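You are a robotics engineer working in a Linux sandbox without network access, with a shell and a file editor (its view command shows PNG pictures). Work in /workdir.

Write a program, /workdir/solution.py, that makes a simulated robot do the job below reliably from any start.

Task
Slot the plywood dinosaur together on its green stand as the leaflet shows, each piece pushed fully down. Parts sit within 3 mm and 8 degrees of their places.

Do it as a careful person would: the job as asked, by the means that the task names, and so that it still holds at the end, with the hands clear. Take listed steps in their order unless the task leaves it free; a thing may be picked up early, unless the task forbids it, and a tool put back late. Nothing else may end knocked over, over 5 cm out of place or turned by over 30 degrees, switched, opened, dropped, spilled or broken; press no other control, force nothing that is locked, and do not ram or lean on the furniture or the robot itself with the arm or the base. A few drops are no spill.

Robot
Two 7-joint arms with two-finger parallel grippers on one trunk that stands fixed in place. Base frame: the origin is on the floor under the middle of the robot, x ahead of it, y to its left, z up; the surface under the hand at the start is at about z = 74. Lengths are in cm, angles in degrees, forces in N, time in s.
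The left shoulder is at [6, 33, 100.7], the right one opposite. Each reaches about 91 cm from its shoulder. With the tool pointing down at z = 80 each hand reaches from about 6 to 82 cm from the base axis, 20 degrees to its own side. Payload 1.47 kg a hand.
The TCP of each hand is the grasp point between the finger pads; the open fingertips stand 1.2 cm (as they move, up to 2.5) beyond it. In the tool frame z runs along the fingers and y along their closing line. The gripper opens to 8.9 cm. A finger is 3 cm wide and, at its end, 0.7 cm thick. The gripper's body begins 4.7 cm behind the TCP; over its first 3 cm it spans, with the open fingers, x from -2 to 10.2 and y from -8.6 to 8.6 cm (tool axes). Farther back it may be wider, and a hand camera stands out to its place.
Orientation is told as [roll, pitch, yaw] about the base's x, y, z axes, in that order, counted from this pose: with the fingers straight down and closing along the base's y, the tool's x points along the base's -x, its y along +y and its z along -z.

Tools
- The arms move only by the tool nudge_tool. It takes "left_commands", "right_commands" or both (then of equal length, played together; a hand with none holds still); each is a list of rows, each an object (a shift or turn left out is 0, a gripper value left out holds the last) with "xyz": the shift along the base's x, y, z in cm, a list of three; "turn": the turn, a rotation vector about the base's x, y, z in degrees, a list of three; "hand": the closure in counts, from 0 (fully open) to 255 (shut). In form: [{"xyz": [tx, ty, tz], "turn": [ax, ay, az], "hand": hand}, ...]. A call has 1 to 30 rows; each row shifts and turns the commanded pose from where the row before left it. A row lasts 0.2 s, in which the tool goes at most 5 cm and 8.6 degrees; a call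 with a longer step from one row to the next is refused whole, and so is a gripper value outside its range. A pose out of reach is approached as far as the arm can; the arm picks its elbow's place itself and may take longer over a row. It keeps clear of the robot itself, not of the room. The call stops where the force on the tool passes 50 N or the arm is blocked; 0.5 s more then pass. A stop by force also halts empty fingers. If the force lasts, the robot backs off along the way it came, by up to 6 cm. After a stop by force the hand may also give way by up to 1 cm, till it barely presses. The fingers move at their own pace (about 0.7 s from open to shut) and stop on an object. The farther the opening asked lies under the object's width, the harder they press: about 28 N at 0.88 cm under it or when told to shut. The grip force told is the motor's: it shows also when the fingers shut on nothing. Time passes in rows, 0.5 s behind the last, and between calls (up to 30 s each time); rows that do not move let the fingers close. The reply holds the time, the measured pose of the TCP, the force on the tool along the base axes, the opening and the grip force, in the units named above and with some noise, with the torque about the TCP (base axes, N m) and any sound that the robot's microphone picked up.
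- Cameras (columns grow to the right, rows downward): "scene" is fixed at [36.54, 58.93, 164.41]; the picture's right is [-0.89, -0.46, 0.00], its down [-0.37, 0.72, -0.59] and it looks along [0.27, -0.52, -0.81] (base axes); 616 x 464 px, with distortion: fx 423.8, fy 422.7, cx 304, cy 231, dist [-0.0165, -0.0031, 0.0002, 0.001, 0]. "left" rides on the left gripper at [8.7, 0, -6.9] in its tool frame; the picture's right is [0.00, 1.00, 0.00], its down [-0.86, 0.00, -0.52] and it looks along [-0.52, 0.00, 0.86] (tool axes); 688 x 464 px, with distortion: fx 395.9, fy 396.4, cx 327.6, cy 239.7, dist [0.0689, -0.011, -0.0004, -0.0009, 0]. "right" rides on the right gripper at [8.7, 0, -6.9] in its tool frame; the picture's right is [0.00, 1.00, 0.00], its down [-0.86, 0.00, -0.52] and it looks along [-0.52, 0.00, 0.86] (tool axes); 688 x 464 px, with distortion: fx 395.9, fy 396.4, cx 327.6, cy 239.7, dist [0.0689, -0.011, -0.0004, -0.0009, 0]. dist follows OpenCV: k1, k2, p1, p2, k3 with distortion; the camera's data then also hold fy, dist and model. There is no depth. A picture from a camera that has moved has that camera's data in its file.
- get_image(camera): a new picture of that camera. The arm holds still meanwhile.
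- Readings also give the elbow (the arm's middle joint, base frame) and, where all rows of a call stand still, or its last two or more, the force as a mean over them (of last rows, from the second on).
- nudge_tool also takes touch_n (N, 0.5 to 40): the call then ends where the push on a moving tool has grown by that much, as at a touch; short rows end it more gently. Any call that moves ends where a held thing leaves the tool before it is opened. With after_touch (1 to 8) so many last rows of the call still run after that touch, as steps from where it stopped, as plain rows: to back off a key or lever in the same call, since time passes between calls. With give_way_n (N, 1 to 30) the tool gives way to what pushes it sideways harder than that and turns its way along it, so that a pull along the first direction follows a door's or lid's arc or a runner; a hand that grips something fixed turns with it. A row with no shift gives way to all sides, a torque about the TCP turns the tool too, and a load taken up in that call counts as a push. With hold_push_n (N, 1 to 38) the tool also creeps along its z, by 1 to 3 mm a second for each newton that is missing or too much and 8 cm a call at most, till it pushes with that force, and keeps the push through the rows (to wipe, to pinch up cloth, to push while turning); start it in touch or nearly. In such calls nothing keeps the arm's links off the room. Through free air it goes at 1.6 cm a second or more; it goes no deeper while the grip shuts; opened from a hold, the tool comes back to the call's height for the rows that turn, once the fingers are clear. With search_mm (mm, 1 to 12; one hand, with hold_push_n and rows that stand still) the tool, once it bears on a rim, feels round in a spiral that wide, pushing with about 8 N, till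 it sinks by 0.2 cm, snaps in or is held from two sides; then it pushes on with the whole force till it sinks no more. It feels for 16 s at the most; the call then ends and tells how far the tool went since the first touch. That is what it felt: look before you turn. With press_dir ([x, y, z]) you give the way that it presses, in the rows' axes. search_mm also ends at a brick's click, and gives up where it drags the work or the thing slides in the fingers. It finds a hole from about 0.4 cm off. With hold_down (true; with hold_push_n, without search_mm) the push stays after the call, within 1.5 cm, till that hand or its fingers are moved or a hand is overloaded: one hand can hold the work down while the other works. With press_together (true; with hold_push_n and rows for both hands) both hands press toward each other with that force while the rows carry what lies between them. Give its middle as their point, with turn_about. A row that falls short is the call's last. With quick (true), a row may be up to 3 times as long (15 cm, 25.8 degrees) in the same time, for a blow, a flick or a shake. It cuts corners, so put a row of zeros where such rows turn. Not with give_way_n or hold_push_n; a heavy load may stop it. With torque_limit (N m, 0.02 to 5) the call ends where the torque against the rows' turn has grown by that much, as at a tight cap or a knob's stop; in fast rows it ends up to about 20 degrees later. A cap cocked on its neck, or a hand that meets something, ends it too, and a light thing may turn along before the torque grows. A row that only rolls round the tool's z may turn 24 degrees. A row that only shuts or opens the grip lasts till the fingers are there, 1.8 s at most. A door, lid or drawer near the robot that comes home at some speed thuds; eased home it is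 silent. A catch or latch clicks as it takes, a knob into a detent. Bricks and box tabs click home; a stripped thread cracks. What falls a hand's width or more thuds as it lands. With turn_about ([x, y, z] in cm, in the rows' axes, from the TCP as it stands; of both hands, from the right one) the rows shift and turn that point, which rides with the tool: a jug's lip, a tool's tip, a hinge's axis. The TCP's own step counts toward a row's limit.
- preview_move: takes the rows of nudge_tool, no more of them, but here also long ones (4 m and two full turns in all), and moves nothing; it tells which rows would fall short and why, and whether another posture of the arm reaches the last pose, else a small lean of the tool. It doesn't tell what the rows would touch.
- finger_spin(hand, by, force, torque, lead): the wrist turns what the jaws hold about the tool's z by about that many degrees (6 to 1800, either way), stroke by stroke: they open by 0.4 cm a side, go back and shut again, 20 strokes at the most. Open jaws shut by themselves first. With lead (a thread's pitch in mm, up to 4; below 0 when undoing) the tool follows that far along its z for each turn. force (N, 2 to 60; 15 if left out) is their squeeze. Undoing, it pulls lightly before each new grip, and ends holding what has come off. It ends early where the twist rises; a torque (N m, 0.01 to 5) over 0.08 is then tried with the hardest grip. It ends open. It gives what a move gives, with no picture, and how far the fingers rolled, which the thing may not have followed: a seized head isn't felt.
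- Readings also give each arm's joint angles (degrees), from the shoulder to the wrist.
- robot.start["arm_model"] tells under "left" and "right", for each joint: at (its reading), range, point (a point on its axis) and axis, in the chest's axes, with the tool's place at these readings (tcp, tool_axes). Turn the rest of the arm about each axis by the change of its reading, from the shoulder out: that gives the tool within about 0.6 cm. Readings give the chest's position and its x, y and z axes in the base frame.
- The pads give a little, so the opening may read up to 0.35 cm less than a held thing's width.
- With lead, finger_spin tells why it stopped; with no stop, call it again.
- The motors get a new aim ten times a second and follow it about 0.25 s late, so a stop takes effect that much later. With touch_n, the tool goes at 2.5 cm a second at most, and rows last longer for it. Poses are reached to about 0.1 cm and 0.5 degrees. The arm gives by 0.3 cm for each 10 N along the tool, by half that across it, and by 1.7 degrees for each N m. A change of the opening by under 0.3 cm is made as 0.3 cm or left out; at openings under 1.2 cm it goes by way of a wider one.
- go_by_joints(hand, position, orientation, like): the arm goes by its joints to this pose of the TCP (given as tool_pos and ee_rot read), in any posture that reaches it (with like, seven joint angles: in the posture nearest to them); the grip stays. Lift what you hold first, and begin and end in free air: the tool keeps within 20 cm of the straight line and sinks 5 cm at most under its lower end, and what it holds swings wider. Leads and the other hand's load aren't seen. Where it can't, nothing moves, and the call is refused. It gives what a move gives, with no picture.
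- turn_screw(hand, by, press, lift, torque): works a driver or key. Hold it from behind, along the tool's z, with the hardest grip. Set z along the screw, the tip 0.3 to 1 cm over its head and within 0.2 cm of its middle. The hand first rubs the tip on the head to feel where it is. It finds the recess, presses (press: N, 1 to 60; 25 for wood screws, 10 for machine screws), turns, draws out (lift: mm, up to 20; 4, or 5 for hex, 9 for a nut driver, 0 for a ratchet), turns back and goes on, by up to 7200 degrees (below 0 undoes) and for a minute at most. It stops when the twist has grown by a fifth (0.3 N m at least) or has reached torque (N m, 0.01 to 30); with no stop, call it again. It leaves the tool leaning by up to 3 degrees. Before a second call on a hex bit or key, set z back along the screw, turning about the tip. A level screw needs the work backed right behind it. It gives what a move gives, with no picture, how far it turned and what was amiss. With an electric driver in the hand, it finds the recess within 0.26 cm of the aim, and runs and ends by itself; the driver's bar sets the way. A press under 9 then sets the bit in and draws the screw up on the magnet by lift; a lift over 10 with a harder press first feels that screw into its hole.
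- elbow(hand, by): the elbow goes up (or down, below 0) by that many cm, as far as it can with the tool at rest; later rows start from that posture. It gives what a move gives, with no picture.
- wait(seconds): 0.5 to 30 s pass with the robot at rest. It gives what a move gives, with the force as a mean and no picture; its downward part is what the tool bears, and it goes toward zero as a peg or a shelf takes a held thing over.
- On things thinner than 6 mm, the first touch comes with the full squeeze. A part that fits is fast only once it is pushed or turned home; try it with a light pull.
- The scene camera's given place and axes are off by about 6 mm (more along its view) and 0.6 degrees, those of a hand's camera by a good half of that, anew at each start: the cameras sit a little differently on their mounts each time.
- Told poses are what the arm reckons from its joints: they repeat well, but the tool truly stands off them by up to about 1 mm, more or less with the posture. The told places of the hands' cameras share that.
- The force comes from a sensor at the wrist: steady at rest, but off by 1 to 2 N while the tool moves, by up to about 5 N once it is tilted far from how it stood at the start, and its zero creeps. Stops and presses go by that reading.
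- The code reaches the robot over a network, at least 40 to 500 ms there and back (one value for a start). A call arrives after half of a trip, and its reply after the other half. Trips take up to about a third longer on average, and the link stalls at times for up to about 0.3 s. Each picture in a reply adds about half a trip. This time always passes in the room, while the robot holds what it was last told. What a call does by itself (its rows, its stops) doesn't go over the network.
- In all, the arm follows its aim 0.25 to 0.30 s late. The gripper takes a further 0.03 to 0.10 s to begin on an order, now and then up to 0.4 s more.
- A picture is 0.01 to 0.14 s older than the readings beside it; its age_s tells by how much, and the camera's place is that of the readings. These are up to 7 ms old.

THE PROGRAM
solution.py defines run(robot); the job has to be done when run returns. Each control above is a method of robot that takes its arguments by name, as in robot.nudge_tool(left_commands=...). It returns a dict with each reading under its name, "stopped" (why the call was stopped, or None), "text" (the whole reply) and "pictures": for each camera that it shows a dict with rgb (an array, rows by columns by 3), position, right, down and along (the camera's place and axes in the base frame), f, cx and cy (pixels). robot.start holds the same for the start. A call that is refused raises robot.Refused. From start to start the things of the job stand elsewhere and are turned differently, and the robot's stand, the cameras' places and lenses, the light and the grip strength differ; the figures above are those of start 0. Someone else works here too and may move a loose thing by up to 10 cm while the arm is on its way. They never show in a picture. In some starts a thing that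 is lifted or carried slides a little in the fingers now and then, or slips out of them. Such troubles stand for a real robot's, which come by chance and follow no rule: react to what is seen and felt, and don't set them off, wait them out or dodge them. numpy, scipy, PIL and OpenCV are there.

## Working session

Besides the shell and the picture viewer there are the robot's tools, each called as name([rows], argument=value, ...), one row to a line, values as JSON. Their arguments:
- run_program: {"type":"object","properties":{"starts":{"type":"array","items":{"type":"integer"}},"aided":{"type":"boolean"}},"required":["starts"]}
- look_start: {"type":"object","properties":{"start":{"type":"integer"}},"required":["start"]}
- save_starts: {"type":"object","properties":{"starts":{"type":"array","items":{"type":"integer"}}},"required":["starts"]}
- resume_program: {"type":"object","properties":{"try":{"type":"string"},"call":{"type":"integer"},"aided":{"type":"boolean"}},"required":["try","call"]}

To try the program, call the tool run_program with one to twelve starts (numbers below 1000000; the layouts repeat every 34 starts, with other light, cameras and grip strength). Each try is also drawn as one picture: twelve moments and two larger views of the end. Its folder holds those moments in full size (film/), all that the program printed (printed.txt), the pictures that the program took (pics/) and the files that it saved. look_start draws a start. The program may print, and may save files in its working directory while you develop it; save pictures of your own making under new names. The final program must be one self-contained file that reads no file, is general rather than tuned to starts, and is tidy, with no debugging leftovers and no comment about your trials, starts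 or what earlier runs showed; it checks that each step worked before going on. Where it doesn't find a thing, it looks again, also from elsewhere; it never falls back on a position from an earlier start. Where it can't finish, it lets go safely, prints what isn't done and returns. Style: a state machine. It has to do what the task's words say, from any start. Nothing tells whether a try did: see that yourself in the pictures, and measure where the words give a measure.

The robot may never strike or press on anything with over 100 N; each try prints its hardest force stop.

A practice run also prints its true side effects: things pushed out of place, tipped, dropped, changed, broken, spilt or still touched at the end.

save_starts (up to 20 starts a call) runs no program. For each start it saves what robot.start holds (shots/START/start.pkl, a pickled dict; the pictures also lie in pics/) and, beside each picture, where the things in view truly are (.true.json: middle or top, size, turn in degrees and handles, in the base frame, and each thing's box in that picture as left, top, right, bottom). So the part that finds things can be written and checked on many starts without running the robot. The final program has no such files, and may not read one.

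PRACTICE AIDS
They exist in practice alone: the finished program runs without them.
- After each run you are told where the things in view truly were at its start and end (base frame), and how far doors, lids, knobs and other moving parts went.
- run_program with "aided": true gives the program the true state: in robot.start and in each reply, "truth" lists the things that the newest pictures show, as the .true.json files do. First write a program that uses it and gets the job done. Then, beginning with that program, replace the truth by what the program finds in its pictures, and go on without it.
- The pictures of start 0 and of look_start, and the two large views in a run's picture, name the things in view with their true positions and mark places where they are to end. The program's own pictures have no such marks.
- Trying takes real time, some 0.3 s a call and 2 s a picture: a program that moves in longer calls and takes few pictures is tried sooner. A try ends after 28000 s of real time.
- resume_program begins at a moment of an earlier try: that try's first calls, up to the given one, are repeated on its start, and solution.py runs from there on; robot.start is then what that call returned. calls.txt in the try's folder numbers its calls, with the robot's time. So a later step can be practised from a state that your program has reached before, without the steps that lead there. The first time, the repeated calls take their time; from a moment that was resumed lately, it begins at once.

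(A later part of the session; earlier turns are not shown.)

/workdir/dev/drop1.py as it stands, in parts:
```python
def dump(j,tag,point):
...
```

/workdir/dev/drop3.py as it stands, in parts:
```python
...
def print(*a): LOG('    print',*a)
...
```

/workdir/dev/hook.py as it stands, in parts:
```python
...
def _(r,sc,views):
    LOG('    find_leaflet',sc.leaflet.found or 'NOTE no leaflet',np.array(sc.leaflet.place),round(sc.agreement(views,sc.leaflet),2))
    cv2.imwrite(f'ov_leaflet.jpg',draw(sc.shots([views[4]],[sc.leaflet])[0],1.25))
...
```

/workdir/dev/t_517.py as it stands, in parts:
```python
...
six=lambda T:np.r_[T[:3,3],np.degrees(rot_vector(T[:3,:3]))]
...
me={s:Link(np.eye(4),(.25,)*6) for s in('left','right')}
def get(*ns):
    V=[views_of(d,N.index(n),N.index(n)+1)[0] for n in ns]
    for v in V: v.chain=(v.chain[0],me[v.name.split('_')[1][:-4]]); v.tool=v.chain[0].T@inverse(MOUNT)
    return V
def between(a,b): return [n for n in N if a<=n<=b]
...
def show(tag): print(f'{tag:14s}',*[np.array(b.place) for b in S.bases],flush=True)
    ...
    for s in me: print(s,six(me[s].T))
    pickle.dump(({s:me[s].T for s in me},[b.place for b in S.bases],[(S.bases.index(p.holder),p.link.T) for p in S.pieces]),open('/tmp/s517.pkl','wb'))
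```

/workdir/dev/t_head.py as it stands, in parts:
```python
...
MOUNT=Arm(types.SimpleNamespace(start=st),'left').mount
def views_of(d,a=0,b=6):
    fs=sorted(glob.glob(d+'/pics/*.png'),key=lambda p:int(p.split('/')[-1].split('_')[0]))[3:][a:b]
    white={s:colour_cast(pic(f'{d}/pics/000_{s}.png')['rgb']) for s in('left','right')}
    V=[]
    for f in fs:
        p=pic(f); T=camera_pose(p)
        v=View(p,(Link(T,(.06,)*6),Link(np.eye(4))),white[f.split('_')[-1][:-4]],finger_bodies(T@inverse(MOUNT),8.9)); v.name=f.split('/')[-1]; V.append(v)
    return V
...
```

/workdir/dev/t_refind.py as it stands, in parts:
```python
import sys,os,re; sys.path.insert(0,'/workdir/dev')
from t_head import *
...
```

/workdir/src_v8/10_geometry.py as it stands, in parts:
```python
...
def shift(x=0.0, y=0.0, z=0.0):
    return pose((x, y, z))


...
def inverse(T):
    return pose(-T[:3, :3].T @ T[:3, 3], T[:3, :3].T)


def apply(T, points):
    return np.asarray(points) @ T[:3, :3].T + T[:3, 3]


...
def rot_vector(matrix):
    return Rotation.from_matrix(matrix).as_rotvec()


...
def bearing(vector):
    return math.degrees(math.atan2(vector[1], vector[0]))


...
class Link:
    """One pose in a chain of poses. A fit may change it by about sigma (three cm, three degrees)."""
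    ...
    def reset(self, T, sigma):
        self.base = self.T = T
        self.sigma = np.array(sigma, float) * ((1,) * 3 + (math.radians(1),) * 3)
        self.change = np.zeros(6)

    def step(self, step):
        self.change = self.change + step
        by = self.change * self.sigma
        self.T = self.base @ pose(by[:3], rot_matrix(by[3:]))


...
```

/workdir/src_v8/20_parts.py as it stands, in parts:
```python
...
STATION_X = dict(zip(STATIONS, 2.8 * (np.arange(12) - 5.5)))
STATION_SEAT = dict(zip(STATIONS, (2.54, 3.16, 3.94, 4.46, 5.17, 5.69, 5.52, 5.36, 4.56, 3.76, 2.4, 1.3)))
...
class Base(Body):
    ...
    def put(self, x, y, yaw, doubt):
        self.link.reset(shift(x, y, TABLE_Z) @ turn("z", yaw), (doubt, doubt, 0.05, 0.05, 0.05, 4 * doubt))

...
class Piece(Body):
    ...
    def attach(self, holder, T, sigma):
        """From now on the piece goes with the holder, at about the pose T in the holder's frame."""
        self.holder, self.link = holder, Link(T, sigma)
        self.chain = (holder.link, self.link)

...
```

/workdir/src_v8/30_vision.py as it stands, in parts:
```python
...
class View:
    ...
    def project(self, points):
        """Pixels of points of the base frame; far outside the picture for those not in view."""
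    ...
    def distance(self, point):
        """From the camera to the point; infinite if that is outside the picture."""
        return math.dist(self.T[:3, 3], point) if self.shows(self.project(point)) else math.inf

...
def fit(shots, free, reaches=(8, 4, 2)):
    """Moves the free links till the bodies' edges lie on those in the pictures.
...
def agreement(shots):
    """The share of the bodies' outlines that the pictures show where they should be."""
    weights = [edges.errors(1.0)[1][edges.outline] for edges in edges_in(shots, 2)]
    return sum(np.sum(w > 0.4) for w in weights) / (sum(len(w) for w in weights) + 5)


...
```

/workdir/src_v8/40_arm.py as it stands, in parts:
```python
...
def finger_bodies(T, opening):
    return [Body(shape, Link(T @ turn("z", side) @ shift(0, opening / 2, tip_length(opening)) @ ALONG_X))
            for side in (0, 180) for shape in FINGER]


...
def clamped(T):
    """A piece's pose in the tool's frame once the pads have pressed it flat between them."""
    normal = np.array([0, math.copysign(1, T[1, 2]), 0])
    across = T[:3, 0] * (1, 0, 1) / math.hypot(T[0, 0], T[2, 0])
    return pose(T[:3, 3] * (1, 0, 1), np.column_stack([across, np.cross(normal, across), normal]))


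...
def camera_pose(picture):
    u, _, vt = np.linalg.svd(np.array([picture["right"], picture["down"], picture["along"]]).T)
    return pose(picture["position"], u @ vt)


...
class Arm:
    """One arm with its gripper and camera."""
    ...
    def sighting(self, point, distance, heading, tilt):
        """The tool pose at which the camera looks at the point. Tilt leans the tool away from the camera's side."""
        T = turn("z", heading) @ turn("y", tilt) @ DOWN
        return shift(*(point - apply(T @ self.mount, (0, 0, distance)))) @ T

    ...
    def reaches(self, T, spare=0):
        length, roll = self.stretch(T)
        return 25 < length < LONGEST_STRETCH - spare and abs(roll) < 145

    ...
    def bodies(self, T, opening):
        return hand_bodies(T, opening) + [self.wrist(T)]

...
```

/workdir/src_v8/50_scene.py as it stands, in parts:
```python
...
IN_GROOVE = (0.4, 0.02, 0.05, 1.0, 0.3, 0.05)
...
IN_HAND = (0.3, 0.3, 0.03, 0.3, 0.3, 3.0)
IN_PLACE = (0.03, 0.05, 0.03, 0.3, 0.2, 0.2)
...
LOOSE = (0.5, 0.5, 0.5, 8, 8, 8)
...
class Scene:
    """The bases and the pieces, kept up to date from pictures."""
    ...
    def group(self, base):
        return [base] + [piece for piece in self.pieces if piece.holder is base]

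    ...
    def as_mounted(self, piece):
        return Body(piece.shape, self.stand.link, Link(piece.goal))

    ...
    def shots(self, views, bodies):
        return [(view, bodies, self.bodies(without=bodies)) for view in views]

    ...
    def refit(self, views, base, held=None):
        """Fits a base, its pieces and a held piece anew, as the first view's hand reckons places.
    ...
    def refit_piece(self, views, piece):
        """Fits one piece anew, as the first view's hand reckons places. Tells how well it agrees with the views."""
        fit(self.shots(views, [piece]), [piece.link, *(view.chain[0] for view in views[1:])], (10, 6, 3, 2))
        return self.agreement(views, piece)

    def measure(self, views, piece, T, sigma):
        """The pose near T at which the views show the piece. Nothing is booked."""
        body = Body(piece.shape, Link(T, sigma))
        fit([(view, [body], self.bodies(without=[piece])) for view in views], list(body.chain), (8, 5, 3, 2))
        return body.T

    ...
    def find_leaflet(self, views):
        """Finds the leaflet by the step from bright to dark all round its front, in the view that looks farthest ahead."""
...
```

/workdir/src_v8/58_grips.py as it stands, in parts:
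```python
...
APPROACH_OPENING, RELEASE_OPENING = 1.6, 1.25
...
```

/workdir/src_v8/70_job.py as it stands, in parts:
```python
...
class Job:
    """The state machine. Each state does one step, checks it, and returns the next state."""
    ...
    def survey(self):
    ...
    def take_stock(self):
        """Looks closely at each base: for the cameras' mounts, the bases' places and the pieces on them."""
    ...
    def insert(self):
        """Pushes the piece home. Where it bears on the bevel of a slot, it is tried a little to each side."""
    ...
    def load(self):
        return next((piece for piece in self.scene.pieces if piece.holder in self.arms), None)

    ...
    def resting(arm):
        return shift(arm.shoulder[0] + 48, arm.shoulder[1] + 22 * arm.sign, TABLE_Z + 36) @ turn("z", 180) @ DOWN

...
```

View /workdir/view/g517.png

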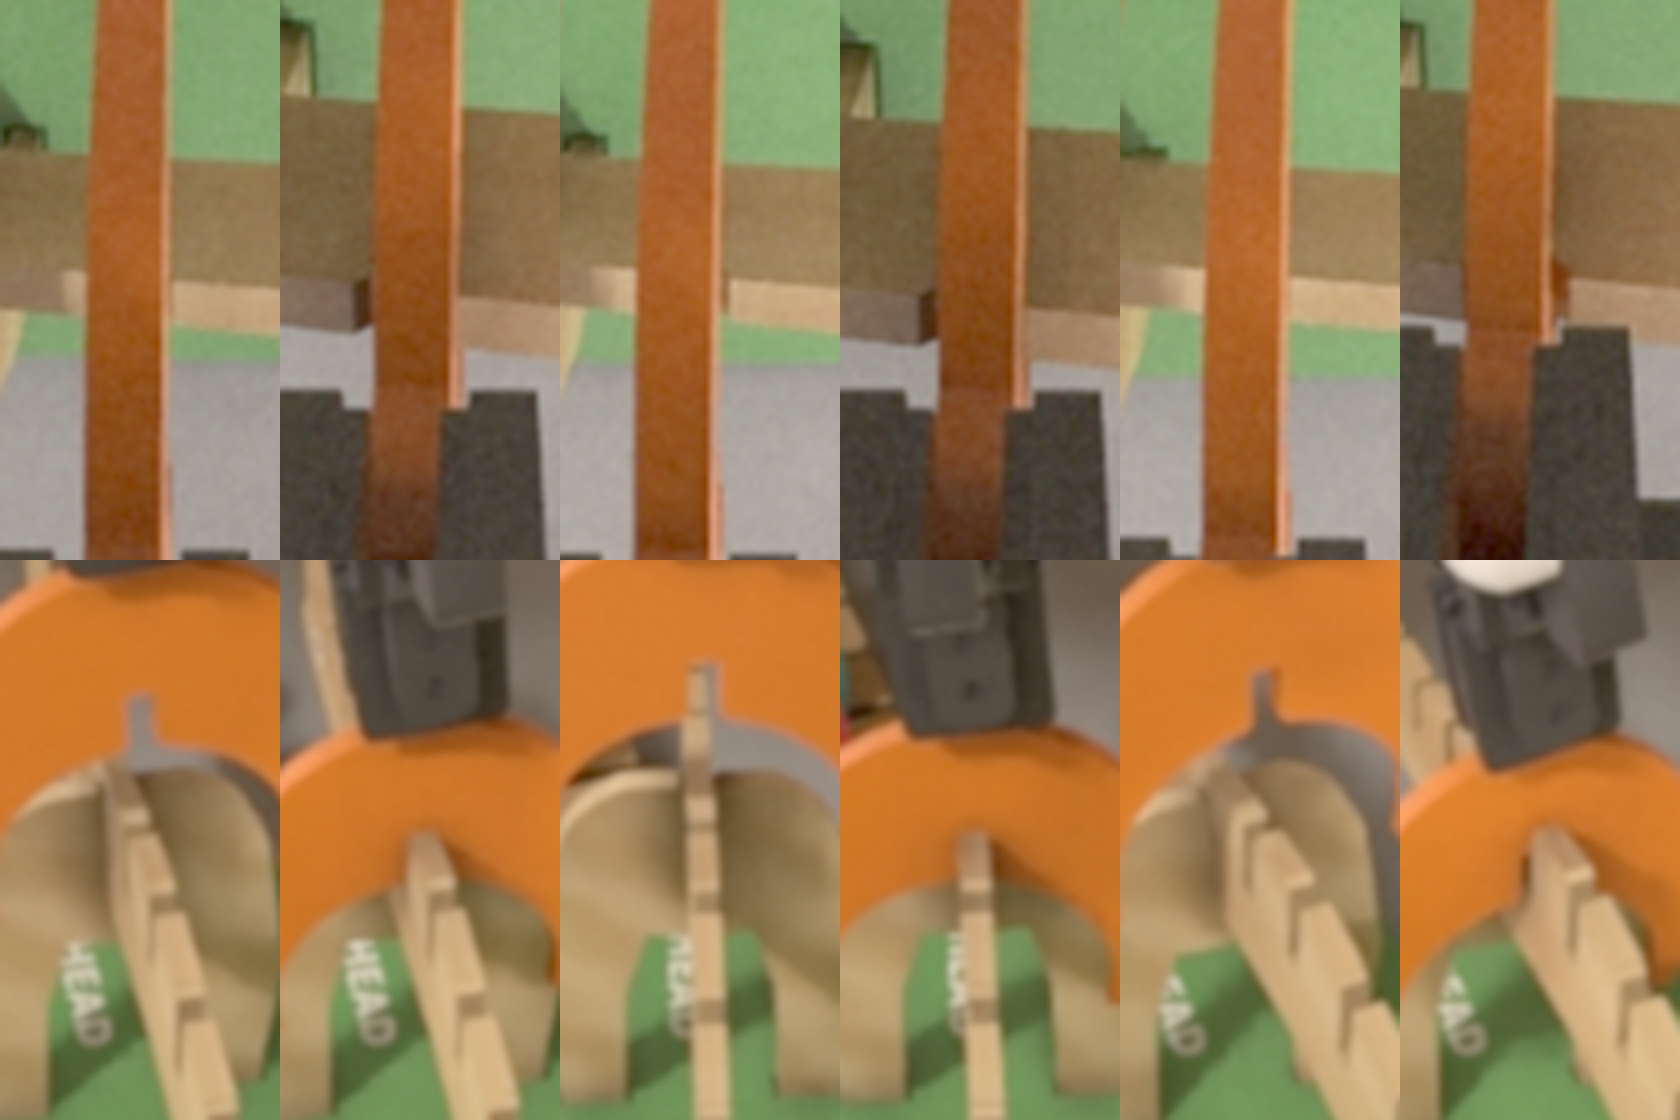

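```bash
cd /workdir; export OMP_NUM_THREADS=1 OPENBLAS_NUM_THREADS=1; cat > dev/t_517c.py <<'E'
from t_517b import *
for n in (244,245,256,258,260,263,269,272,276,278):
    v,=get(n); print(v.name,'tool',v.tool[:3,3],'z',v.tool[:3,2],'cam',v.T[:3,3])
robot=types.SimpleNamespace(start=st); L,R=Arm(robot,'left'),Arm(robot,'right')
p=apply(S.bases[2].link.T,(0,0,4)); ahead=bearing(p-R.shoulder)+180
print('left rests',Job.resting(L)[:3,3])
for sights in ([(90, 0), (ahead + 45, 60)], [(ahead, 30)], [(ahead, 0), (ahead, 60)], [(270, 0), (ahead - 45, 60)]):
    for h,t in sights:
        T=R.sighting(p,36,h+15,t); print(round(h),t,R.reaches(T,spare=1),T[:3,3],'cam',(T@R.mount)[:3,3])
ims=[]
for n in (256,258,260,263):
    im=cv2.imread(f'{d}/pics/{n}_right.png'); cv2.putText(im,str(n),(10,30),0,1,(0,255,255),2); ims.append(im)
cv2.imwrite('view/h517.png',np.vstack([np.hstack(ims[:2]),np.hstack(ims[2:])]))
E
python3 dev/t_517c.py; ls runs/046_start517/film
```

```text
244_left.png tool [ 70.77  28.49 105.24] z [ 0.12 -0.04 -0.99] cam [ 77.96  26.07 113.19]
245_right.png tool [ 64.98   8.72 114.31] z [ 0.27  0.93 -0.26] cam [ 63.76   3.91 124.29]
256_right.png tool [ 48.6    0.57 106.83] z [ 0.44  0.74 -0.5 ] cam [ 47.6   -1.43 117.75]
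258_right.png tool [ 65.76   2.58 106.87] z [ 0.55  0.67 -0.5 ] cam [ 64.46   0.73 117.79]
260_right.png tool [ 53.28  30.57 106.83] z [ 0.26  0.83 -0.5 ] cam [ 52.8   28.37 117.75]
263_right.png tool [61.43 11.15 98.62] z [ 0.47  0.72 -0.51] cam [ 60.36   9.25 109.55]
269_right.png tool [ 60.36 -20.18 113.83] z [ 0.41 -0.11 -0.91] cam [ 64.62 -21.51 124.04]
272_right.png tool [ 45.31  -5.15 113.85] z [ 0.41 -0.11 -0.91] cam [ 49.58  -6.43 124.06]
276_left.png tool [ 42.34  24.89 113.84] z [ 0.41 -0.11 -0.91] cam [ 46.79  23.14 123.74]
278_left.png tool [ 60.32  19.87 113.83] z [ 0.41 -0.11 -0.91] cam [ 64.77  18.17 123.73]
left rests [ 53.99  55.02 110.  ]
90 0 False [ 69.49  44.98 101.88] cam [ 71.79  36.49 108.79]
280 60 False [73.73 40.28 98.47] cam [ 74.39  38.84 109.55]
235 30 False [ 65.89  51.3  103.61] cam [ 67.29  55.22 113.99]
235 0 False [ 70.4   63.77 101.88] cam [ 73.38  72.05 108.79]
235 60 False [61.69 39.69 98.47] cam [ 61.13  38.2  109.55]
270 0 False [ 64.5   64.05 101.88] cam [ 62.2   72.55 108.79]
190 60 False [52.76 47.78 98.47] cam [ 51.31  47.13 109.55]
00_0s.png
01_46s.png
02_83s.png
03_153s.png
04_217s.png
05_305s.png
06_490s.png
07_743s.png
08_992s.png
09_1160s.png
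10_1384s.png
11_1558s.png
```

View /workdir/view/h517.png

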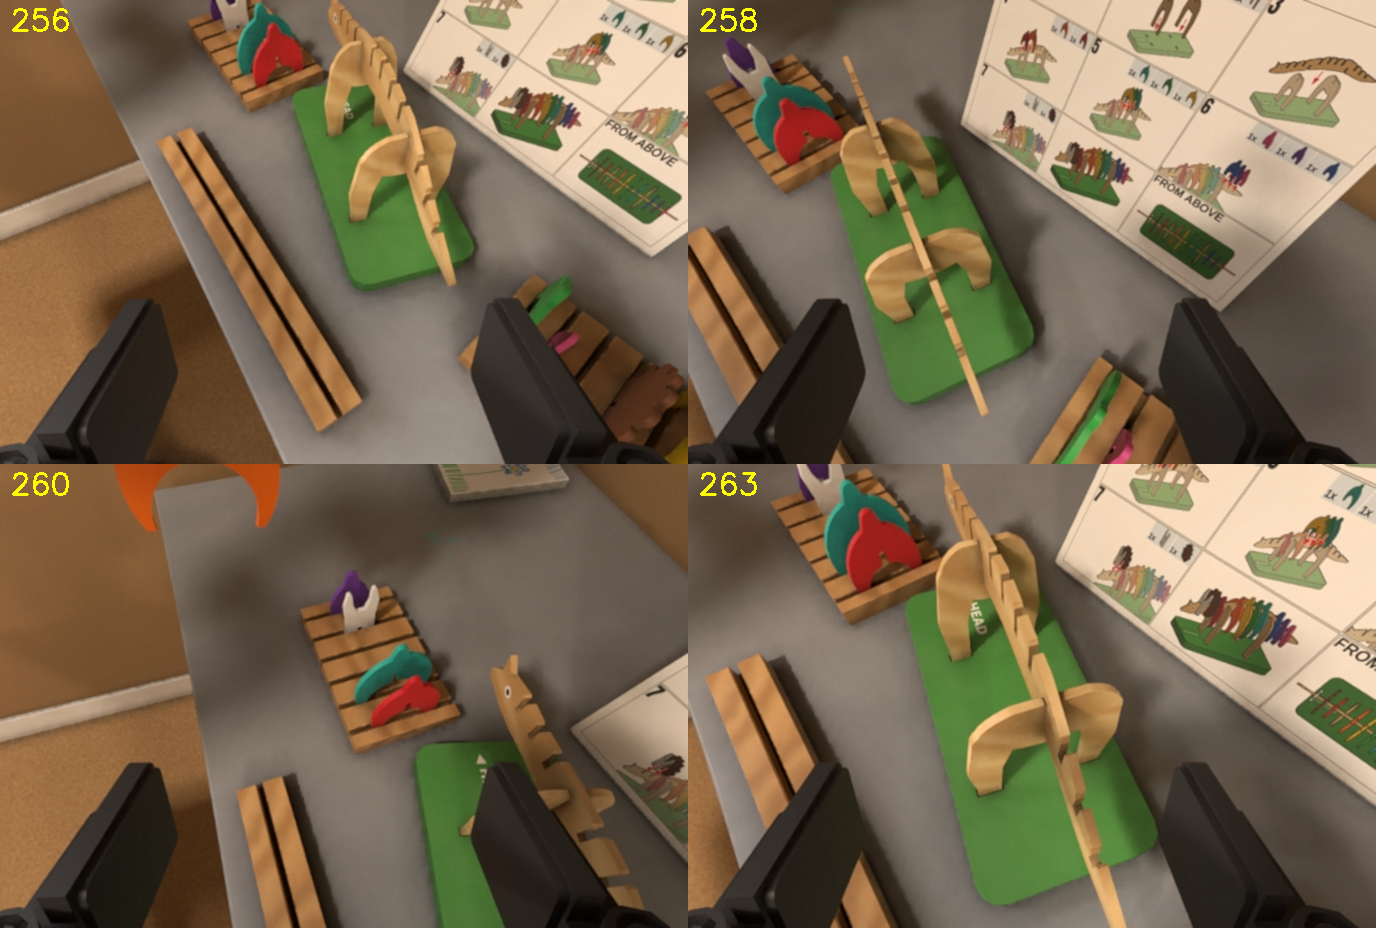

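```bash
cd /workdir; export OMP_NUM_THREADS=1 OPENBLAS_NUM_THREADS=1; cat > dev/t_517d.py <<'E'
from t_517 import *
m,places,pcs=pickle.load(open('/tmp/s517.pkl','rb'))
for b,pl in zip(S.bases,places): b.put(*pl,.5); b.found=True
for p,(i,T) in zip(S.pieces,pcs): p.attach(S.bases[i],T,IN_GROOVE)
V=get(*between(7,60)); S.find_leaflet(V[:6])
def report(tag):
    print(tag,*[f'{s} {six(me[s].T)}' for s in me],'agree',round(agreement(S.shots(V,S.bodies([S.leaflet]))),3)); show('')
    print('     z',[round(b.link.T[2,3],2) for b in S.bases])
for s in me: me[s].reset(np.eye(4),(.25,)*6); me[s].step(np.r_[six(m[s])]/.25)
for k in range(3):
    B=S.bodies()
    fit(S.shots(V,B),list(me.values())+[v.chain[0] for v in V]+[b.link for b in B],(3,2)); report(k)
for v in V: print(v.name,v.chain[0].change*.06, 'cam',v.T[:3,3],v.T[:3,2])
B=S.bodies([S.leaflet])
for k in range(2):
    fit(S.shots(V,B),list(me.values())+[v.chain[0] for v in V]+[b.link for b in B],(3,2)); report('no leaflet')
for v in V: print(v.name,v.chain[0].change*.06)
E
time python3 dev/t_517d.py
```

```text
0 left [ 0.55  0.29 -0.03 -0.29 -0.03 -0.32] right [ 0.21  0.66 -0.34 -0.09  0.17  0.  ] agree 0.948
               [  69.97   24.51 -104.96] [50.05 21.94 91.39] [ 67.    54.52 -88.55] [ 72.95  -9.54 102.6 ]
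     z [np.float64(74.06), np.float64(74.08), np.float64(73.95), np.float64(74.07)]
1 left [ 0.55  0.27  0.04 -0.32 -0.02 -0.32] right [ 0.2   0.64 -0.26 -0.14  0.17 -0.01] agree 0.948
               [  69.96   24.51 -104.96] [50.05 21.94 91.39] [ 67.    54.52 -88.53] [ 72.94  -9.54 102.61]
     z [np.float64(73.97), np.float64(74.01), np.float64(73.88), np.float64(73.99)]
2 left [ 0.55  0.27  0.04 -0.32 -0.02 -0.32] right [ 0.2   0.64 -0.26 -0.14  0.17 -0.01] agree 0.948
               [  69.96   24.51 -104.95] [50.05 21.94 91.39] [ 67.    54.52 -88.54] [ 72.94  -9.54 102.61]
     z [np.float64(73.97), np.float64(74.01), np.float64(73.88), np.float64(73.99)]
008_right.png [ 0.01 -0.03 -0.01  0.01  0.09  0.05] cam [ 64.79 -20.43 124.07] [-0.11 -0.   -0.99]
010_right.png [ 0.03 -0.01 -0.06 -0.01  0.04  0.06] cam [ 49.8   -5.32 124.07] [-0.11 -0.   -0.99]
014_left.png [ 0.01 -0.05 -0.04  0.04  0.06  0.03] cam [ 47.01  24.48 123.74] [-0.11 -0.   -0.99]
016_left.png [-0.03 -0.03 -0.06  0.07 -0.07 -0.05] cam [ 65.05  19.55 123.76] [-0.11  0.   -0.99]
019_left.png [ 0.09 -0.07 -0.04  0.1   0.14  0.04] cam [ 55.93  23.67 117.69] [ 0.47 -0.09 -0.88]
021_left.png [-0.09  0.01  0.06 -0.02 -0.1  -0.09] cam [ 65.14  51.57 123.58] [-0.11  0.   -0.99]
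024_left.png [ 0.01  0.11  0.04 -0.16 -0.04  0.06] cam [ 67.07  36.51 108.87] [-0.    0.52 -0.85]
026_left.png [-0.08  0.    0.07  0.03 -0.07  0.  ] cam [ 68.13  54.52 113.86] [-0.02 -0.01 -1.  ]
029_left.png [ 0.07  0.1   0.14 -0.23  0.03  0.07] cam [ 51.4   61.82 109.21] [ 0.43 -0.2  -0.88]
032_left.png [ 0.09 -0.09 -0.08  0.08  0.09  0.11] cam [ 56.88  13.57 109.45] [ 0.38  0.29 -0.88]
034_left.png [-0.03 -0.   -0.04  0.09 -0.07  0.  ] cam [ 70.89  24.34 114.  ] [-0.03  0.   -1.  ]
037_left.png [ 0.09  0.07  0.2  -0.17  0.08  0.04] cam [ 59.24  38.31 109.14] [ 0.29 -0.38 -0.88]
039_left.png [ 0.04  0.07 -0.08 -0.05 -0.03 -0.03] cam [ 49.99   4.02 108.98] [-0.    0.53 -0.85]
041_left.png [ 0.04 -0.01 -0.11  0.05  0.05  0.01] cam [ 50.84  21.86 114.02] [-0.03  0.   -1.  ]
044_left.png [-0.08 -0.02 -0.01  0.03 -0.09 -0.15] cam [ 68.31  17.83 108.91] [-0.51  0.12 -0.85]
047_left.png [-0.08 -0.05 -0.04  0.11  0.04 -0.07] cam [ 50.92  40.97 108.94] [-0.   -0.52 -0.85]
051_right.png [-0.01  0.09 -0.05 -0.01 -0.09  0.02] cam [ 65.97 -25.63 109.5 ] [ 0.21  0.43 -0.88]
053_right.png [-0.01  0.03  0.06  0.    0.04 -0.01] cam [ 73.77  -9.41 114.22] [-0.02 -0.01 -1.  ]
056_right.png [-0.01  0.03  0.01 -0.05 -0.07 -0.06] cam [ 56.63 -15.41 109.4 ] [ 0.45  0.16 -0.88]
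058_right.png [ 0.01 -0.06  0.03  0.05  0.   -0.07] cam [ 57.39  -1.67 109.46] [ 0.43 -0.21 -0.88]
no leaflet left [ 0.55  0.27  0.02 -0.32 -0.02 -0.31] right [ 0.2   0.65 -0.29 -0.14  0.18  0.01] agree 0.948
               [  69.96   24.51 -104.96] [50.04 21.94 91.39] [ 67.    54.52 -88.54] [ 72.93  -9.54 102.59]
     z [np.float64(74.0), np.float64(74.03), np.float64(73.91), np.float64(74.01)]
no leaflet left [ 0.55  0.27  0.02 -0.32 -0.02 -0.31] right [ 0.2   0.65 -0.29 -0.14  0.18  0.01] agree 0.948
               [  69.96   24.51 -104.96] [50.04 21.94 91.39] [ 67.    54.52 -88.55] [ 72.93  -9.54 102.59]
     z [np.float64(74.0), np.float64(74.03), np.float64(73.91), np.float64(74.01)]
008_right.png [ 0.01 -0.03 -0.01  0.    0.08  0.05]
010_right.png [ 0.03 -0.01 -0.06 -0.01  0.04  0.05]
014_left.png [ 0.01 -0.05 -0.05  0.04  0.06  0.03]
016_left.png [-0.03 -0.03 -0.06  0.07 -0.07 -0.05]
019_left.png [ 0.1  -0.1  -0.04  0.09  0.13  0.05]
021_left.png [-0.09  0.01  0.05 -0.02 -0.1  -0.1 ]
024_left.png [ 0.    0.11  0.04 -0.17 -0.03  0.04]
026_left.png [-0.08 -0.    0.07  0.03 -0.08 -0.01]
029_left.png [ 0.07  0.1   0.14 -0.21  0.02  0.08]
032_left.png [ 0.08 -0.09 -0.09  0.09  0.1   0.1 ]
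034_left.png [-0.04 -0.01 -0.04  0.09 -0.06  0.  ]
037_left.png [ 0.09  0.07  0.2  -0.15  0.07  0.05]
039_left.png [ 0.04  0.08 -0.08 -0.05 -0.03 -0.04]
041_left.png [ 0.04 -0.01 -0.11  0.05  0.05  0.01]
044_left.png [-0.09 -0.01 -0.01  0.02 -0.09 -0.15]
047_left.png [-0.08 -0.05 -0.04  0.1   0.04 -0.06]
051_right.png [-0.02  0.1  -0.05  0.   -0.09  0.02]
053_right.png [-0.01  0.03  0.07 -0.01  0.03 -0.01]
056_right.png [-0.01  0.02  0.   -0.05 -0.07 -0.05]
058_right.png [ 0.01 -0.07  0.03  0.06  0.02 -0.05]
real	0m22.147s
user	0m21.899s
sys	0m0.079s
```

```bash
cd /workdir; cat > dev/count_push.py <<'E'
import sys,glob,collections
H=collections.Counter()
for d in sorted(sum((glob.glob(f'runs/{r}_start*') for r in sys.argv[1:]),[])):
    C=[l.split() for l in open(d+'/calls.txt')]; C=[(int(c[0]),float(c[1]),c[3]) for c in C if c[0].isdigit()]
    s=''.join({'nudge_tool':'n','get_image':'i','go_by_joints':'j','preview_move':'p'}[c[2]] for c in C)
    import re
    o=[]
    for m in re.finditer(r'(?<=ii)n+(?=ii)',s):
        n=len(m.group()); H[n]+=1; o.append(n)
    print(d[5:],*o)
print(sorted(H.items()))
E
python3 dev/count_push.py 041 042 045 046
```

```text
041_start470 5 5 4 4 5 8 5 4 8 4 10 4 4
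041_start471 8 4 7 8 7 5 5 5 9 9 4 5 6 8
041_start472 5 4 4 5 4 6 4 5 5 5 5 5 5
041_start473 4 5 6 5 5 9 7 9 4 4 4 8 5 4
041_start474 4 5 5 5 6 5 9 9 6 4 5 2 5 6 4 6 6 4 5
041_start475
041_start476 5 7 6 4 4 6 4 6 6 5 6 4 8
041_start477 4 9 5 7 4 4 4 9 4 9 6 4 4
041_start478 5 4 9 6 5 8 5 6 4 9 4 6 4
041_start479 9 6 4 7 5 8 4 6 5 4 4 4 7
041_start492 7 4 4 5 5 7 6 4 7 5 6 4 4
041_start498 6 5 5 4 4 6 7 5 7 5 5 4 6 5 4 6 6
042_start474 4 5 6 4 4 4 4 9 4 6 4 5 7 4 4 8
045_start499 8 4 4 5 8 6 5 4 5 5 5 9 6 5
045_start500 5 5 5 5 4 4 7 8 4 5 10 6 5 8
045_start501 8 4 4 6 7 7 8 6 6 9 4 4 5 4
045_start502 5 5 5 4 5 8 4 5 4 5 4 4 4 5
045_start503 4 4 9 4 5 7 6 5 5 9 5 6 4 4 5
045_start504 9 4 4 4 4 7 4 9 4 4 4 6 4
045_start505 9 5 4 6 5 6 8 4 5 4 4 4 4 8
045_start506 7 5 4 9 6 4 8 5 4 4 6 4 9
045_start507 10 6 9 4 5 10 6 4 5 4 8 7 4 6
045_start508 4 4 5 5 5 7 6 5 5 5 9 6 7 4 4 4
045_start509 4 4 5 4 8 6 9 4 7 4 4 4 4 6 4
045_start510 9 6 6 7 5 4 4 5 4 5 4 4 6
046_start511 5 4 8 6 5 5 6 4 5 5 4 6 4 4
046_start512 7 7 4 4 4 6 4 5 6 6 6 6 4
046_start513 5 12 9 4 4 5 5 2 6 6 8 5 9 5
046_start514 10 5 9 5 5 5 7 5 5 7 4 8 5 5 5
046_start515 4 7 5 5 5 6 4 4 6 4 6 7 6 5 8
046_start516 4 5 4 8 5 8 4 4 6 5 5 6 9
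046_start517 7 5 5 14 11 14
046_start518 6 4 5 5 9 5 7 4 4 9 4 4 6 5
046_start519 4 5 6 6 7 5 5 7 5 4 6 5 6 4 4
046_start520 7 8 6 7 6 10 5 4 4 5 4 10 9 5
046_start521 5 5 6 7 5 5 4 4 9 9 4 6 6
[(2, 2), (4, 160), (5, 134), (6, 78), (7, 37), (8, 29), (9, 35), (10, 7), (11, 1), (12, 1), (14, 2)]
```

```bash
cd /workdir; cat dev/hook.py; cat build.sh; cat dev/slide2.py; grep -n "HOVER" src/*.py | head -20
```

```text
# ======== dev hook
import pickle, time, traceback
np.set_printoptions(precision=2,suppress=True,linewidth=200)
_log=open('log.txt','w')
import re
def LOG(*a): _log.write(re.sub(r'np.float64|array','',' '.join(map(str,a)))+chr(10)); _log.flush()
def chg(l):
    c=l.change*l.sigma; return np.r_[c[:3],np.degrees(c[3:])]
def six(T): return np.r_[T[:3,3],np.degrees(rot_vector(T[:3,:3]))]
class Spy:
    def __init__(s,r): s.r=r; s.start=r.start; s.Refused=r.Refused; s.n=0; s.t=0; s.truth={}; s.last=None
    def __getattr__(s,name):
        def f(**k):
            try: rep=getattr(s.r,name)(**k)
            except s.Refused as e: LOG('      # refused',name,str(e)[:200],np.round(k.get('position',0))); raise
            s.n+=1; s.t=rep.get('time_s',s.t); s.last=rep
            extra=[l for l in rep['text'].split('\n') if l and not l.startswith(('left_','right_','time_s','chest','every row','hardest press')) and 'joints allow' not in l and 'changed by as much' not in l]
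            if extra and name!='get_image': LOG('      #',s.n,name,' | '.join(extra)[:400])
            for t in rep.get('truth') or []:
                key=(t['name'],tuple(t['size']),t['centre'][1]>20 if 'block' in t['name'] else 0); o=s.truth.get(key)
                if o and any(w in t['name'] for w in('stand','block','batten')) and (math.dist(o['centre'],t['centre'])>.25 or abs(o['yaw']-t['yaw'])>1.5): LOG('   !!! MOVED',s.n,t['name'],o['centre'],o['yaw'],'->',t['centre'],t['yaw'])
                elif o and t.get('tilt',0)>8 and math.dist(o['centre'],t['centre'])>.25: LOG('   !!! TILTED',s.n,t)
                s.truth[key]=t
            return rep
        return f
def draw(shot,scale=1,gam=.7):
    v=shot[0]; im=np.clip(255*(v.rgb[:,:,::-1]/255)**gam,0,255).astype(np.uint8); im=cv2.resize(im,None,fx=scale,fy=scale,interpolation=cv2.INTER_CUBIC)
    for e in edges_in([shot],2):
        er,w=e.errors(1.)
        for q,k,o in zip(e.pixels,w,e.outline):
            cv2.circle(im,tuple(np.round(((q+.5)*scale-.5)*16).astype(int).tolist()),12,((0,255,0) if o else (255,255,0)) if k>.4 else ((0,0,255) if o else (255,0,255)),-1,cv2.LINE_AA,4)
    return im
def after(cls,name):
    def deco(g):
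        old=getattr(cls,name)
        def new(*a,**k):
            r=old(*a,**k); g(r,*a,**k); return r
        new.__name__=name; setattr(cls,name,new)
    return deco
@after(Arm,'look')
def _(v,arm): v.name=f'{SPY.n:03d}_{arm.side}'
@after(Scene,'refit')
def _(r,sc,views,base,held=None,**k):
    LOG('    refit',[v.name for v in views],base.name,round(r,2),chg(base.link),*[('cam',chg(v.chain[0])) for v in views[1:]])
    if held: LOG('      held',[round(sc.agreement([v],held),2) for v in views],chg(held.link))
    for v in views: cv2.imwrite(f'ov_{v.name}.jpg',draw(sc.shots([v],sc.group(base)+[held]*bool(held))[0],1.25),[cv2.IMWRITE_JPEG_QUALITY,80])
@after(Scene,'refit_piece')
def _(r,sc,views,p):
    LOG('    refit_piece',[v.name for v in views],[round(sc.agreement([v],p),2) for v in views],chg(p.link))
    for v in views: cv2.imwrite(f'ov_{v.name}.jpg',draw(sc.shots([v],[p])[0],1.25),[cv2.IMWRITE_JPEG_QUALITY,80])
@after(Scene,'find_base')
def _(r,sc,views,base): LOG('    find_base',base.name,r,np.array(base.place))
@after(Scene,'find_leaflet')
def _(r,sc,views):
    LOG('    find_leaflet',sc.leaflet.found or 'NOTE no leaflet',np.array(sc.leaflet.place),round(sc.agreement(views,sc.leaflet),2))
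    cv2.imwrite(f'ov_leaflet.jpg',draw(sc.shots([views[4]],[sc.leaflet])[0],1.25))
@after(Scene,'find_stored')
def _(r,sc,views,p): LOG('    find_stored',p.name,p.holder and (p.holder.name,p.T[:3,3],round(sc.agreement(views,p),2)))
@after(Scene,'forget_missing')
def _(r,sc,views,ps): LOG('    seen',np.array([sc.agreement(views,p) for p in ps if p.holder or p in r]),*(['NOTE missing']+[p.name for p in r] if r else []))
def truth_of(p):
    w,h=(p.shape.high-p.shape.low)[:2]
    return min((t for t in SPY.truth.values() if min(t['size'])<1),key=lambda t:abs(max(t['size'][:2])-w)+abs(t['size'][2]-h),default=dict(centre=[0,0,0],tilt=0))
@after(Scene,'note_found')
def _(r,sc,p,T): t=truth_of(p); LOG('    NOTE found',p.name,p.holder.name,p.middle.round(0),'tilt',t['tilt'],'err',round(math.dist(p.middle,t['centre']),1))
@after(Search,'on_table')
def _(r,se,near): LOG('    search',round(r[0],2),apply(r[1],se.piece.shape.middle),truth_of(se.piece)['centre'])
@after(Search,'in_hand')
def _(r,se,sg): LOG('    NOTE in_hand search',round(r[0],2),'vs',[round(se.scene.agreement([t.view],se.piece),2) for t in se.traces]); save(JOB,f'{SPY.n:04d}_inhand',[t.view.raw for t in se.traces])
@after(Scene,'find_in_hand')
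def _(r,sc,views,p):
    e=math.dist(p.middle,truth_of(p)['centre']) if SPY.truth else 0
    if r>.6 or e>.4: LOG('    NOTE slid',p.name,round(r,1),'err',round(e,1))
@after(Job,'take_stock')
def _(r,j): LOG('    mounts',[six(a.mount_error.T) for a in j.arms],[np.array(b.place) for b in j.scene.bases])
def gtxt(g): return f'w{g.width:.1f} at {apply(g.T,(0,0,2))[:2].round(1)} dir {g.T[:3,2].round(1)}'
def showplan(r,j):
    p=j.plan
    if r in(j.pick,j.carry): LOG('  PLAN',p.piece.name,p.arm.side,p.holder.name,'cost',round(p.cost,1),gtxt(p.grip))
after(Job,'choose')(showplan); after(Job,'choose_seat')(showplan)
@after(Arm,'grasp')
def _(r,a,w): LOG('    grasp',a.side,round(w,2),a.opening,SPY.last[a.side+'_wrist_force'],'lean',round(math.degrees(math.acos(min(1,-a.T[2,2])))))
@after(Job,'take')
def _(r,j,a,p,T,g):
    if STATE!='pick': LOG('    NOTE took',a.side[0],gtxt(g),'lean',round(math.degrees(math.acos(min(1,-a.T[2,2])))))
PICS=[]
@after(Arm,'look')
def _(v,a): v.raw=(a.side,SPY.last['pictures'][a.side],a.T,a.opening); PICS.append(v.raw); del PICS[:-4]
def save(j,tag,pics=()):
    S=j.scene; Hs=S.bases+[S.table,*j.arms]
    pics=[(s,dict(p,rgb=cv2.imencode('.png',np.asarray(p['rgb']))[1]),T,o) for s,p,T,o in pics]
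    pickle.dump(dict(pics=pics,white={a.side:a.white for a in j.arms},me={a.side:a.mount_error.T for a in j.arms},bases=[b.place for b in S.bases],backdrop=S.backdrop if pics else {},
        leaflet=S.leaflet.found and S.leaflet.place,pieces={p.name:(Hs.index(p.holder),p.link.T) for p in S.pieces if p.holder},lost={p.name:p.last_seen for p in S.pieces if not p.holder},truth=list(SPY.truth.values()),piece=None,
        arms=[(a.T,a.opening,a.holding) for a in j.arms],tried=j.tried),open(f'state_{tag}.pkl','wb'))
STATE=''
def _run(self):
    global STATE
    state=self.get_ready
    while state:
        t0=time.process_time(); STATE=state.__name__; LOG(f'[{SPY.n} {SPY.t:.0f}s]',STATE)
        if STATE=='drag': LOG('    NOTE drag')
        if STATE in('gather','hand_over'): save(self,f'{SPY.n:04d}_{STATE}')
        try: state=state()
        except (Trouble,SPY.Refused) as e:
            LOG('  TROUBLE',e); LOG('      arms',[(six(a.T),a.joints,a.opening) for a in self.arms])
            if STATE=='search': save(self,f'{SPY.n:04d}_lost',[v.raw for v in self.views]+PICS)
            state=self.recover(e)
        if time.process_time()-t0>15: LOG('    cpu',round(time.process_time()-t0,1))
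Job.run=_run
def run(robot):
    global SPY,JOB
    SPY=Spy(robot); JOB=Job(SPY)
    try: JOB.run()
    except Exception: LOG(traceback.format_exc()[-1500:]); print('CRASH')
_ins=Job.insert
def insert(j):
    global SHORT
    SHORT=[]; p=j.plan
    try: return _ins(j)
    finally: LOG('    INSERT',p.piece.name,six(inverse(p.holder.link.T@p.seat)@p.piece.T),'shorts',np.array(SHORT),'NOTE'*bool(len(SHORT)>2 or SHORT and abs(SHORT[-1])>.25))
Job.insert=insert
def at_seat(a,tag):
    p=JOB.plan; Sx=p.holder.link.T@p.seat
    LOG('      push',tag,six(inverse(Sx)@p.piece.T),'F',Sx[:3,:3].T@SPY.last[a.side+'_wrist_force'],'M',Sx[:3,:3].T@SPY.last[a.side+'_wrist_torque'])
@after(Arm,'rise')
def _(r,a,by,**k):
    if STATE=='insert' and by<0: SHORT.append(a.T[2,3]-JOB.aim()[2,3]); at_seat(a,k.get('touch_n'))
    elif STATE=='insert': at_seat(a,'back')
@after(Arm,'settle')
def _(r,a,*k):
    if STATE=='insert': at_seat(a,'entry')
@after(Scene,'find_in_hand')
def _(r,sc,views,p):
    if STATE=='check_depth': q=JOB.plan; LOG('    NOTE depth',p.name,np.array([p.offset(q.holder.link.T@q.seat),gap(p.T,q.holder.link.T@q.seat)[1]]),'agree',round(sc.agreement(views,p),2),'err',round(math.dist(p.middle,truth_of(p)['centre']),2))
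#!/bin/bash
cd /workdir; cat src/*.py "$@" > solution.py
mkdir -p /tmp/smoke && cd /tmp/smoke && python3 - <<'P'
import runpy,pickle,ast,builtins,dis,types
g=runpy.run_path('/workdir/solution.py')
def walk(c):
    for i in dis.get_instructions(c):
        if i.opname in('LOAD_GLOBAL',) and i.argval not in g and not hasattr(builtins,i.argval) and i.argval not in('SPY','JOB','SHORT'): print('undefined',i.argval,c.co_name)
    for k in c.co_consts:
        if isinstance(k,types.CodeType): walk(k)
walk(compile(open('/workdir/solution.py').read(),'s','exec'))
class R:
    start=pickle.load(open('/workdir/shots/0/start.pkl','rb'))
    class Refused(Exception): pass
    def nudge_tool(s,**k): raise SystemExit('smoke ok')
g['run'](R())
P
import random
RND=random.Random(); DONE=set()
_ins2=Job.insert
def insert(j):
    p=j.plan.piece
    if p not in DONE and j.plan.holder is j.scene.stand:
        DONE.add(p)
        if RND.random()<.6: a=RND.uniform(-1,1); dx=RND.uniform(-.05,.05); dz=-RND.uniform(.3,1.1)
        else: a=RND.choice((-1,1))*RND.uniform(3,7); dx=RND.uniform(-.3,.3); dz=RND.uniform(-.6,.2)
        down=p.holder.T[:3,:3].T@(0,0,-dz)
        p.attach(p.holder,pose(down)@shift(dx,0,2)@turn('y',a)@shift(z=-2)@p.link.T,IN_HAND); LOG('    SLIDE',p.name,round(a,1),round(dx,2),round(dz,2))
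    return _ins2(j)
insert.__name__='insert'
Job.insert=insert
src/60_plan.py:5:HEADROOM, LEEWAY, SAG, STANDOFF, HOVER = 3.0, 2.0, 6.0, 5.0, 3.0
src/60_plan.py:104:            hover = shift(z=self.scene.stroke(self.piece, holder) + HOVER + 0.5) @ end
src/70_job.py:252:        self.travel(arm, shift(z=self.stroke() + HOVER) @ self.aim())
src/70_job.py:259:        self.come_down(arm, shift(z=self.stroke() + HOVER) @ self.aim())
src/70_job.py:289:        way_back = self.stroke() + HOVER + (self.aim() - arm.T)[2, 3]
```

```bash
cd /workdir; export OMP_NUM_THREADS=1 OPENBLAS_NUM_THREADS=1; nproc; free -m | head -2; mkdir -p /tmp/aim; cat > dev/t_aim.py <<'E'
import sys,os; sys.path.insert(0,'/workdir/dev')
from t_head import *
np.set_printoptions(precision=2,suppress=True,linewidth=200)
six=lambda T:np.r_[T[:3,3],np.degrees(rot_vector(T[:3,:3]))]
d=sys.argv[1]; tag=d.split('/')[-1]
fs=sorted(glob.glob(d+'/pics/*.png'),key=lambda p:int(p.split('/')[-1].split('_')[0]))[3:]; N=[int(f.split('/')[-1].split('_')[0]) for f in fs]
side={n:f.split('_')[-1][:-4] for n,f in zip(N,fs)}
me={s:Link(np.eye(4),(.25,)*6) for s in('left','right')}
def get(*ns):
    V=[views_of(d,N.index(n),N.index(n)+1)[0] for n in ns]
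    for v in V: v.chain=(v.chain[0],me[v.name.split('_')[1][:-4]]); v.tool=v.chain[0].T@inverse(MOUNT)
    return V
pairs=[(a,b) for a,b in zip(N,N[1:]) if b-a<=2 and side[a]!=side[b]]
J=Job.__new__(Job); J.scene=S=Scene(); J.arms=[types.SimpleNamespace(mount_error=me[s]) for s in me]
cache=f'/tmp/aim/{tag}.pkl'
if not os.path.exists(cache):
    W=iter([[v] for v in get(*N[:6])]+[[]]*6); J.look_at=lambda *a:next(W)
    J.survey(); C=get(*N[6:23])
    def aimed(v,p): return np.linalg.norm(v.project(p)-v.centre)<45 and abs(v.distance(p)-36)<3
    J.look_around=lambda p:[v for v in C if aimed(v,p)]
    J.take_stock()
    pickle.dump(({s:me[s].T for s in me},[b.place for b in S.bases]),open(cache,'wb'))
m,places=pickle.load(open(cache,'rb')); S=Scene()
for s in me: me[s].reset(m[s],(.08,)*6)
for b,pl in zip(S.bases,places): b.put(*pl,.5); b.found=True
def tool(n): return camera_pose(json.load(open(fs[N.index(n)][:-4]+'.json')))@inverse(MOUNT)
out=[]
for G in S.pieces:
    home=S.as_mounted(G).T
    mine=[(a,b) for a,b in pairs if abs(apply(inverse(home),tool(a)[:3,3])[2])<.6 and abs(apply(inverse(home),tool(a)[:3,3])[0])<2.5 and abs(tool(a)[:3,1]@home[:3,2])>.99]
    if S.pieces.index(G)>2 and len(mine)==2:
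        arm=types.SimpleNamespace(link=Link(np.eye(4)),holds_faces=lambda:True)
        L,R=get(*mine[0]); L.blinds=R.blinds=finger_bodies(L.tool,.5)+R.blinds; arm.link.reset(L.tool,(0,)*6); arm.T=L.tool; arm.opening=.5
        up=apply(L.tool,(0,0,2.5))[2]-home[2,3]-(G.shape.high[1]-G.bite)
        G.attach(arm,clamped(inverse(L.tool)@shift(z=up)@home),IN_HAND)
        V=[L,R]; S.refit(V,S.stand)
        for _ in range(3): G.attach(arm,G.link.T,IN_HAND); S.refit_piece(V,G)
        G.attach(arm,clamped(G.link.T),IN_HAND); ag=S.refit(V,S.stand,held=G); home=S.as_mounted(G).T; ag2=S.agreement(V,G)
        B=S.backbone; mouth=(STATION_X[G.name],STATION_SEAT[G.name]+2.2,0); nominal=S.as_mounted(B).T
        off=lambda T:S.stand.link.T[:3,:3].T@(apply(T,mouth)-apply(nominal,mouth))
        row=dict(tag=tag,name=G.name,side=side[mine[0][0]],ag=min(ag,ag2),fit=off(B.T),loose=off(S.measure(V,B,B.T,LOOSE)),mid=off(S.measure(V,B,nominal,(.1,.05,.1,.5,.3,.5))),own=off(S.measure([L],B,nominal,(.2,.05,.1,.5,.3,.5))))
        held=G.link.T; cross=apply(inverse(home),apply(nominal,mouth))
        own_held=inverse(L.tool)@S.measure([L],G,G.T,(.03,.03,.3,.5,.5,.3))
        L,R=get(*mine[1]); L.blinds=R.blinds=finger_bodies(L.tool,RELEASE_OPENING)+R.blinds
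        G.attach(S.stand,G.goal,IN_PLACE); S.refit([L,R],S.stand)
        Tm=S.measure([L],G,G.T,(.03,.03,.3,.5,.5,.3)); Tb=S.measure([L],B,S.as_mounted(B).T,(.2,.05,.1,.5,.3,.5)); Rs=S.stand.link.T[:3,:3].T
        row['aimed']=Rs@(apply(L.tool@held,cross)-apply(home,cross))
        row['rib']=Rs@(apply(Tm,cross)-apply(L.tool@own_held,cross))
        row['bb']=Rs@(apply(Tb,mouth)-apply(L.tool@own_held,cross))
        out.append(row)
    G.attach(S.stand,G.goal,IN_PLACE)
pickle.dump(out,open(f'/tmp/aim/out_{tag}.pkl','wb'))
print(tag,len(out),six(m['left']),six(m['right']))
E
time (ls -d runs/045_start* runs/046_start* | xargs -P $(nproc) -n1 python3 dev/t_aim.py 2>&1 | tail -30)
```

```text
1
               total        used        free      shared  buff/cache   available
Mem:            3984         337        3432          13         468        3646
Still running in the background as job /tmp/bash_jobs.1000/50241523eb46 (pid 7900).
```

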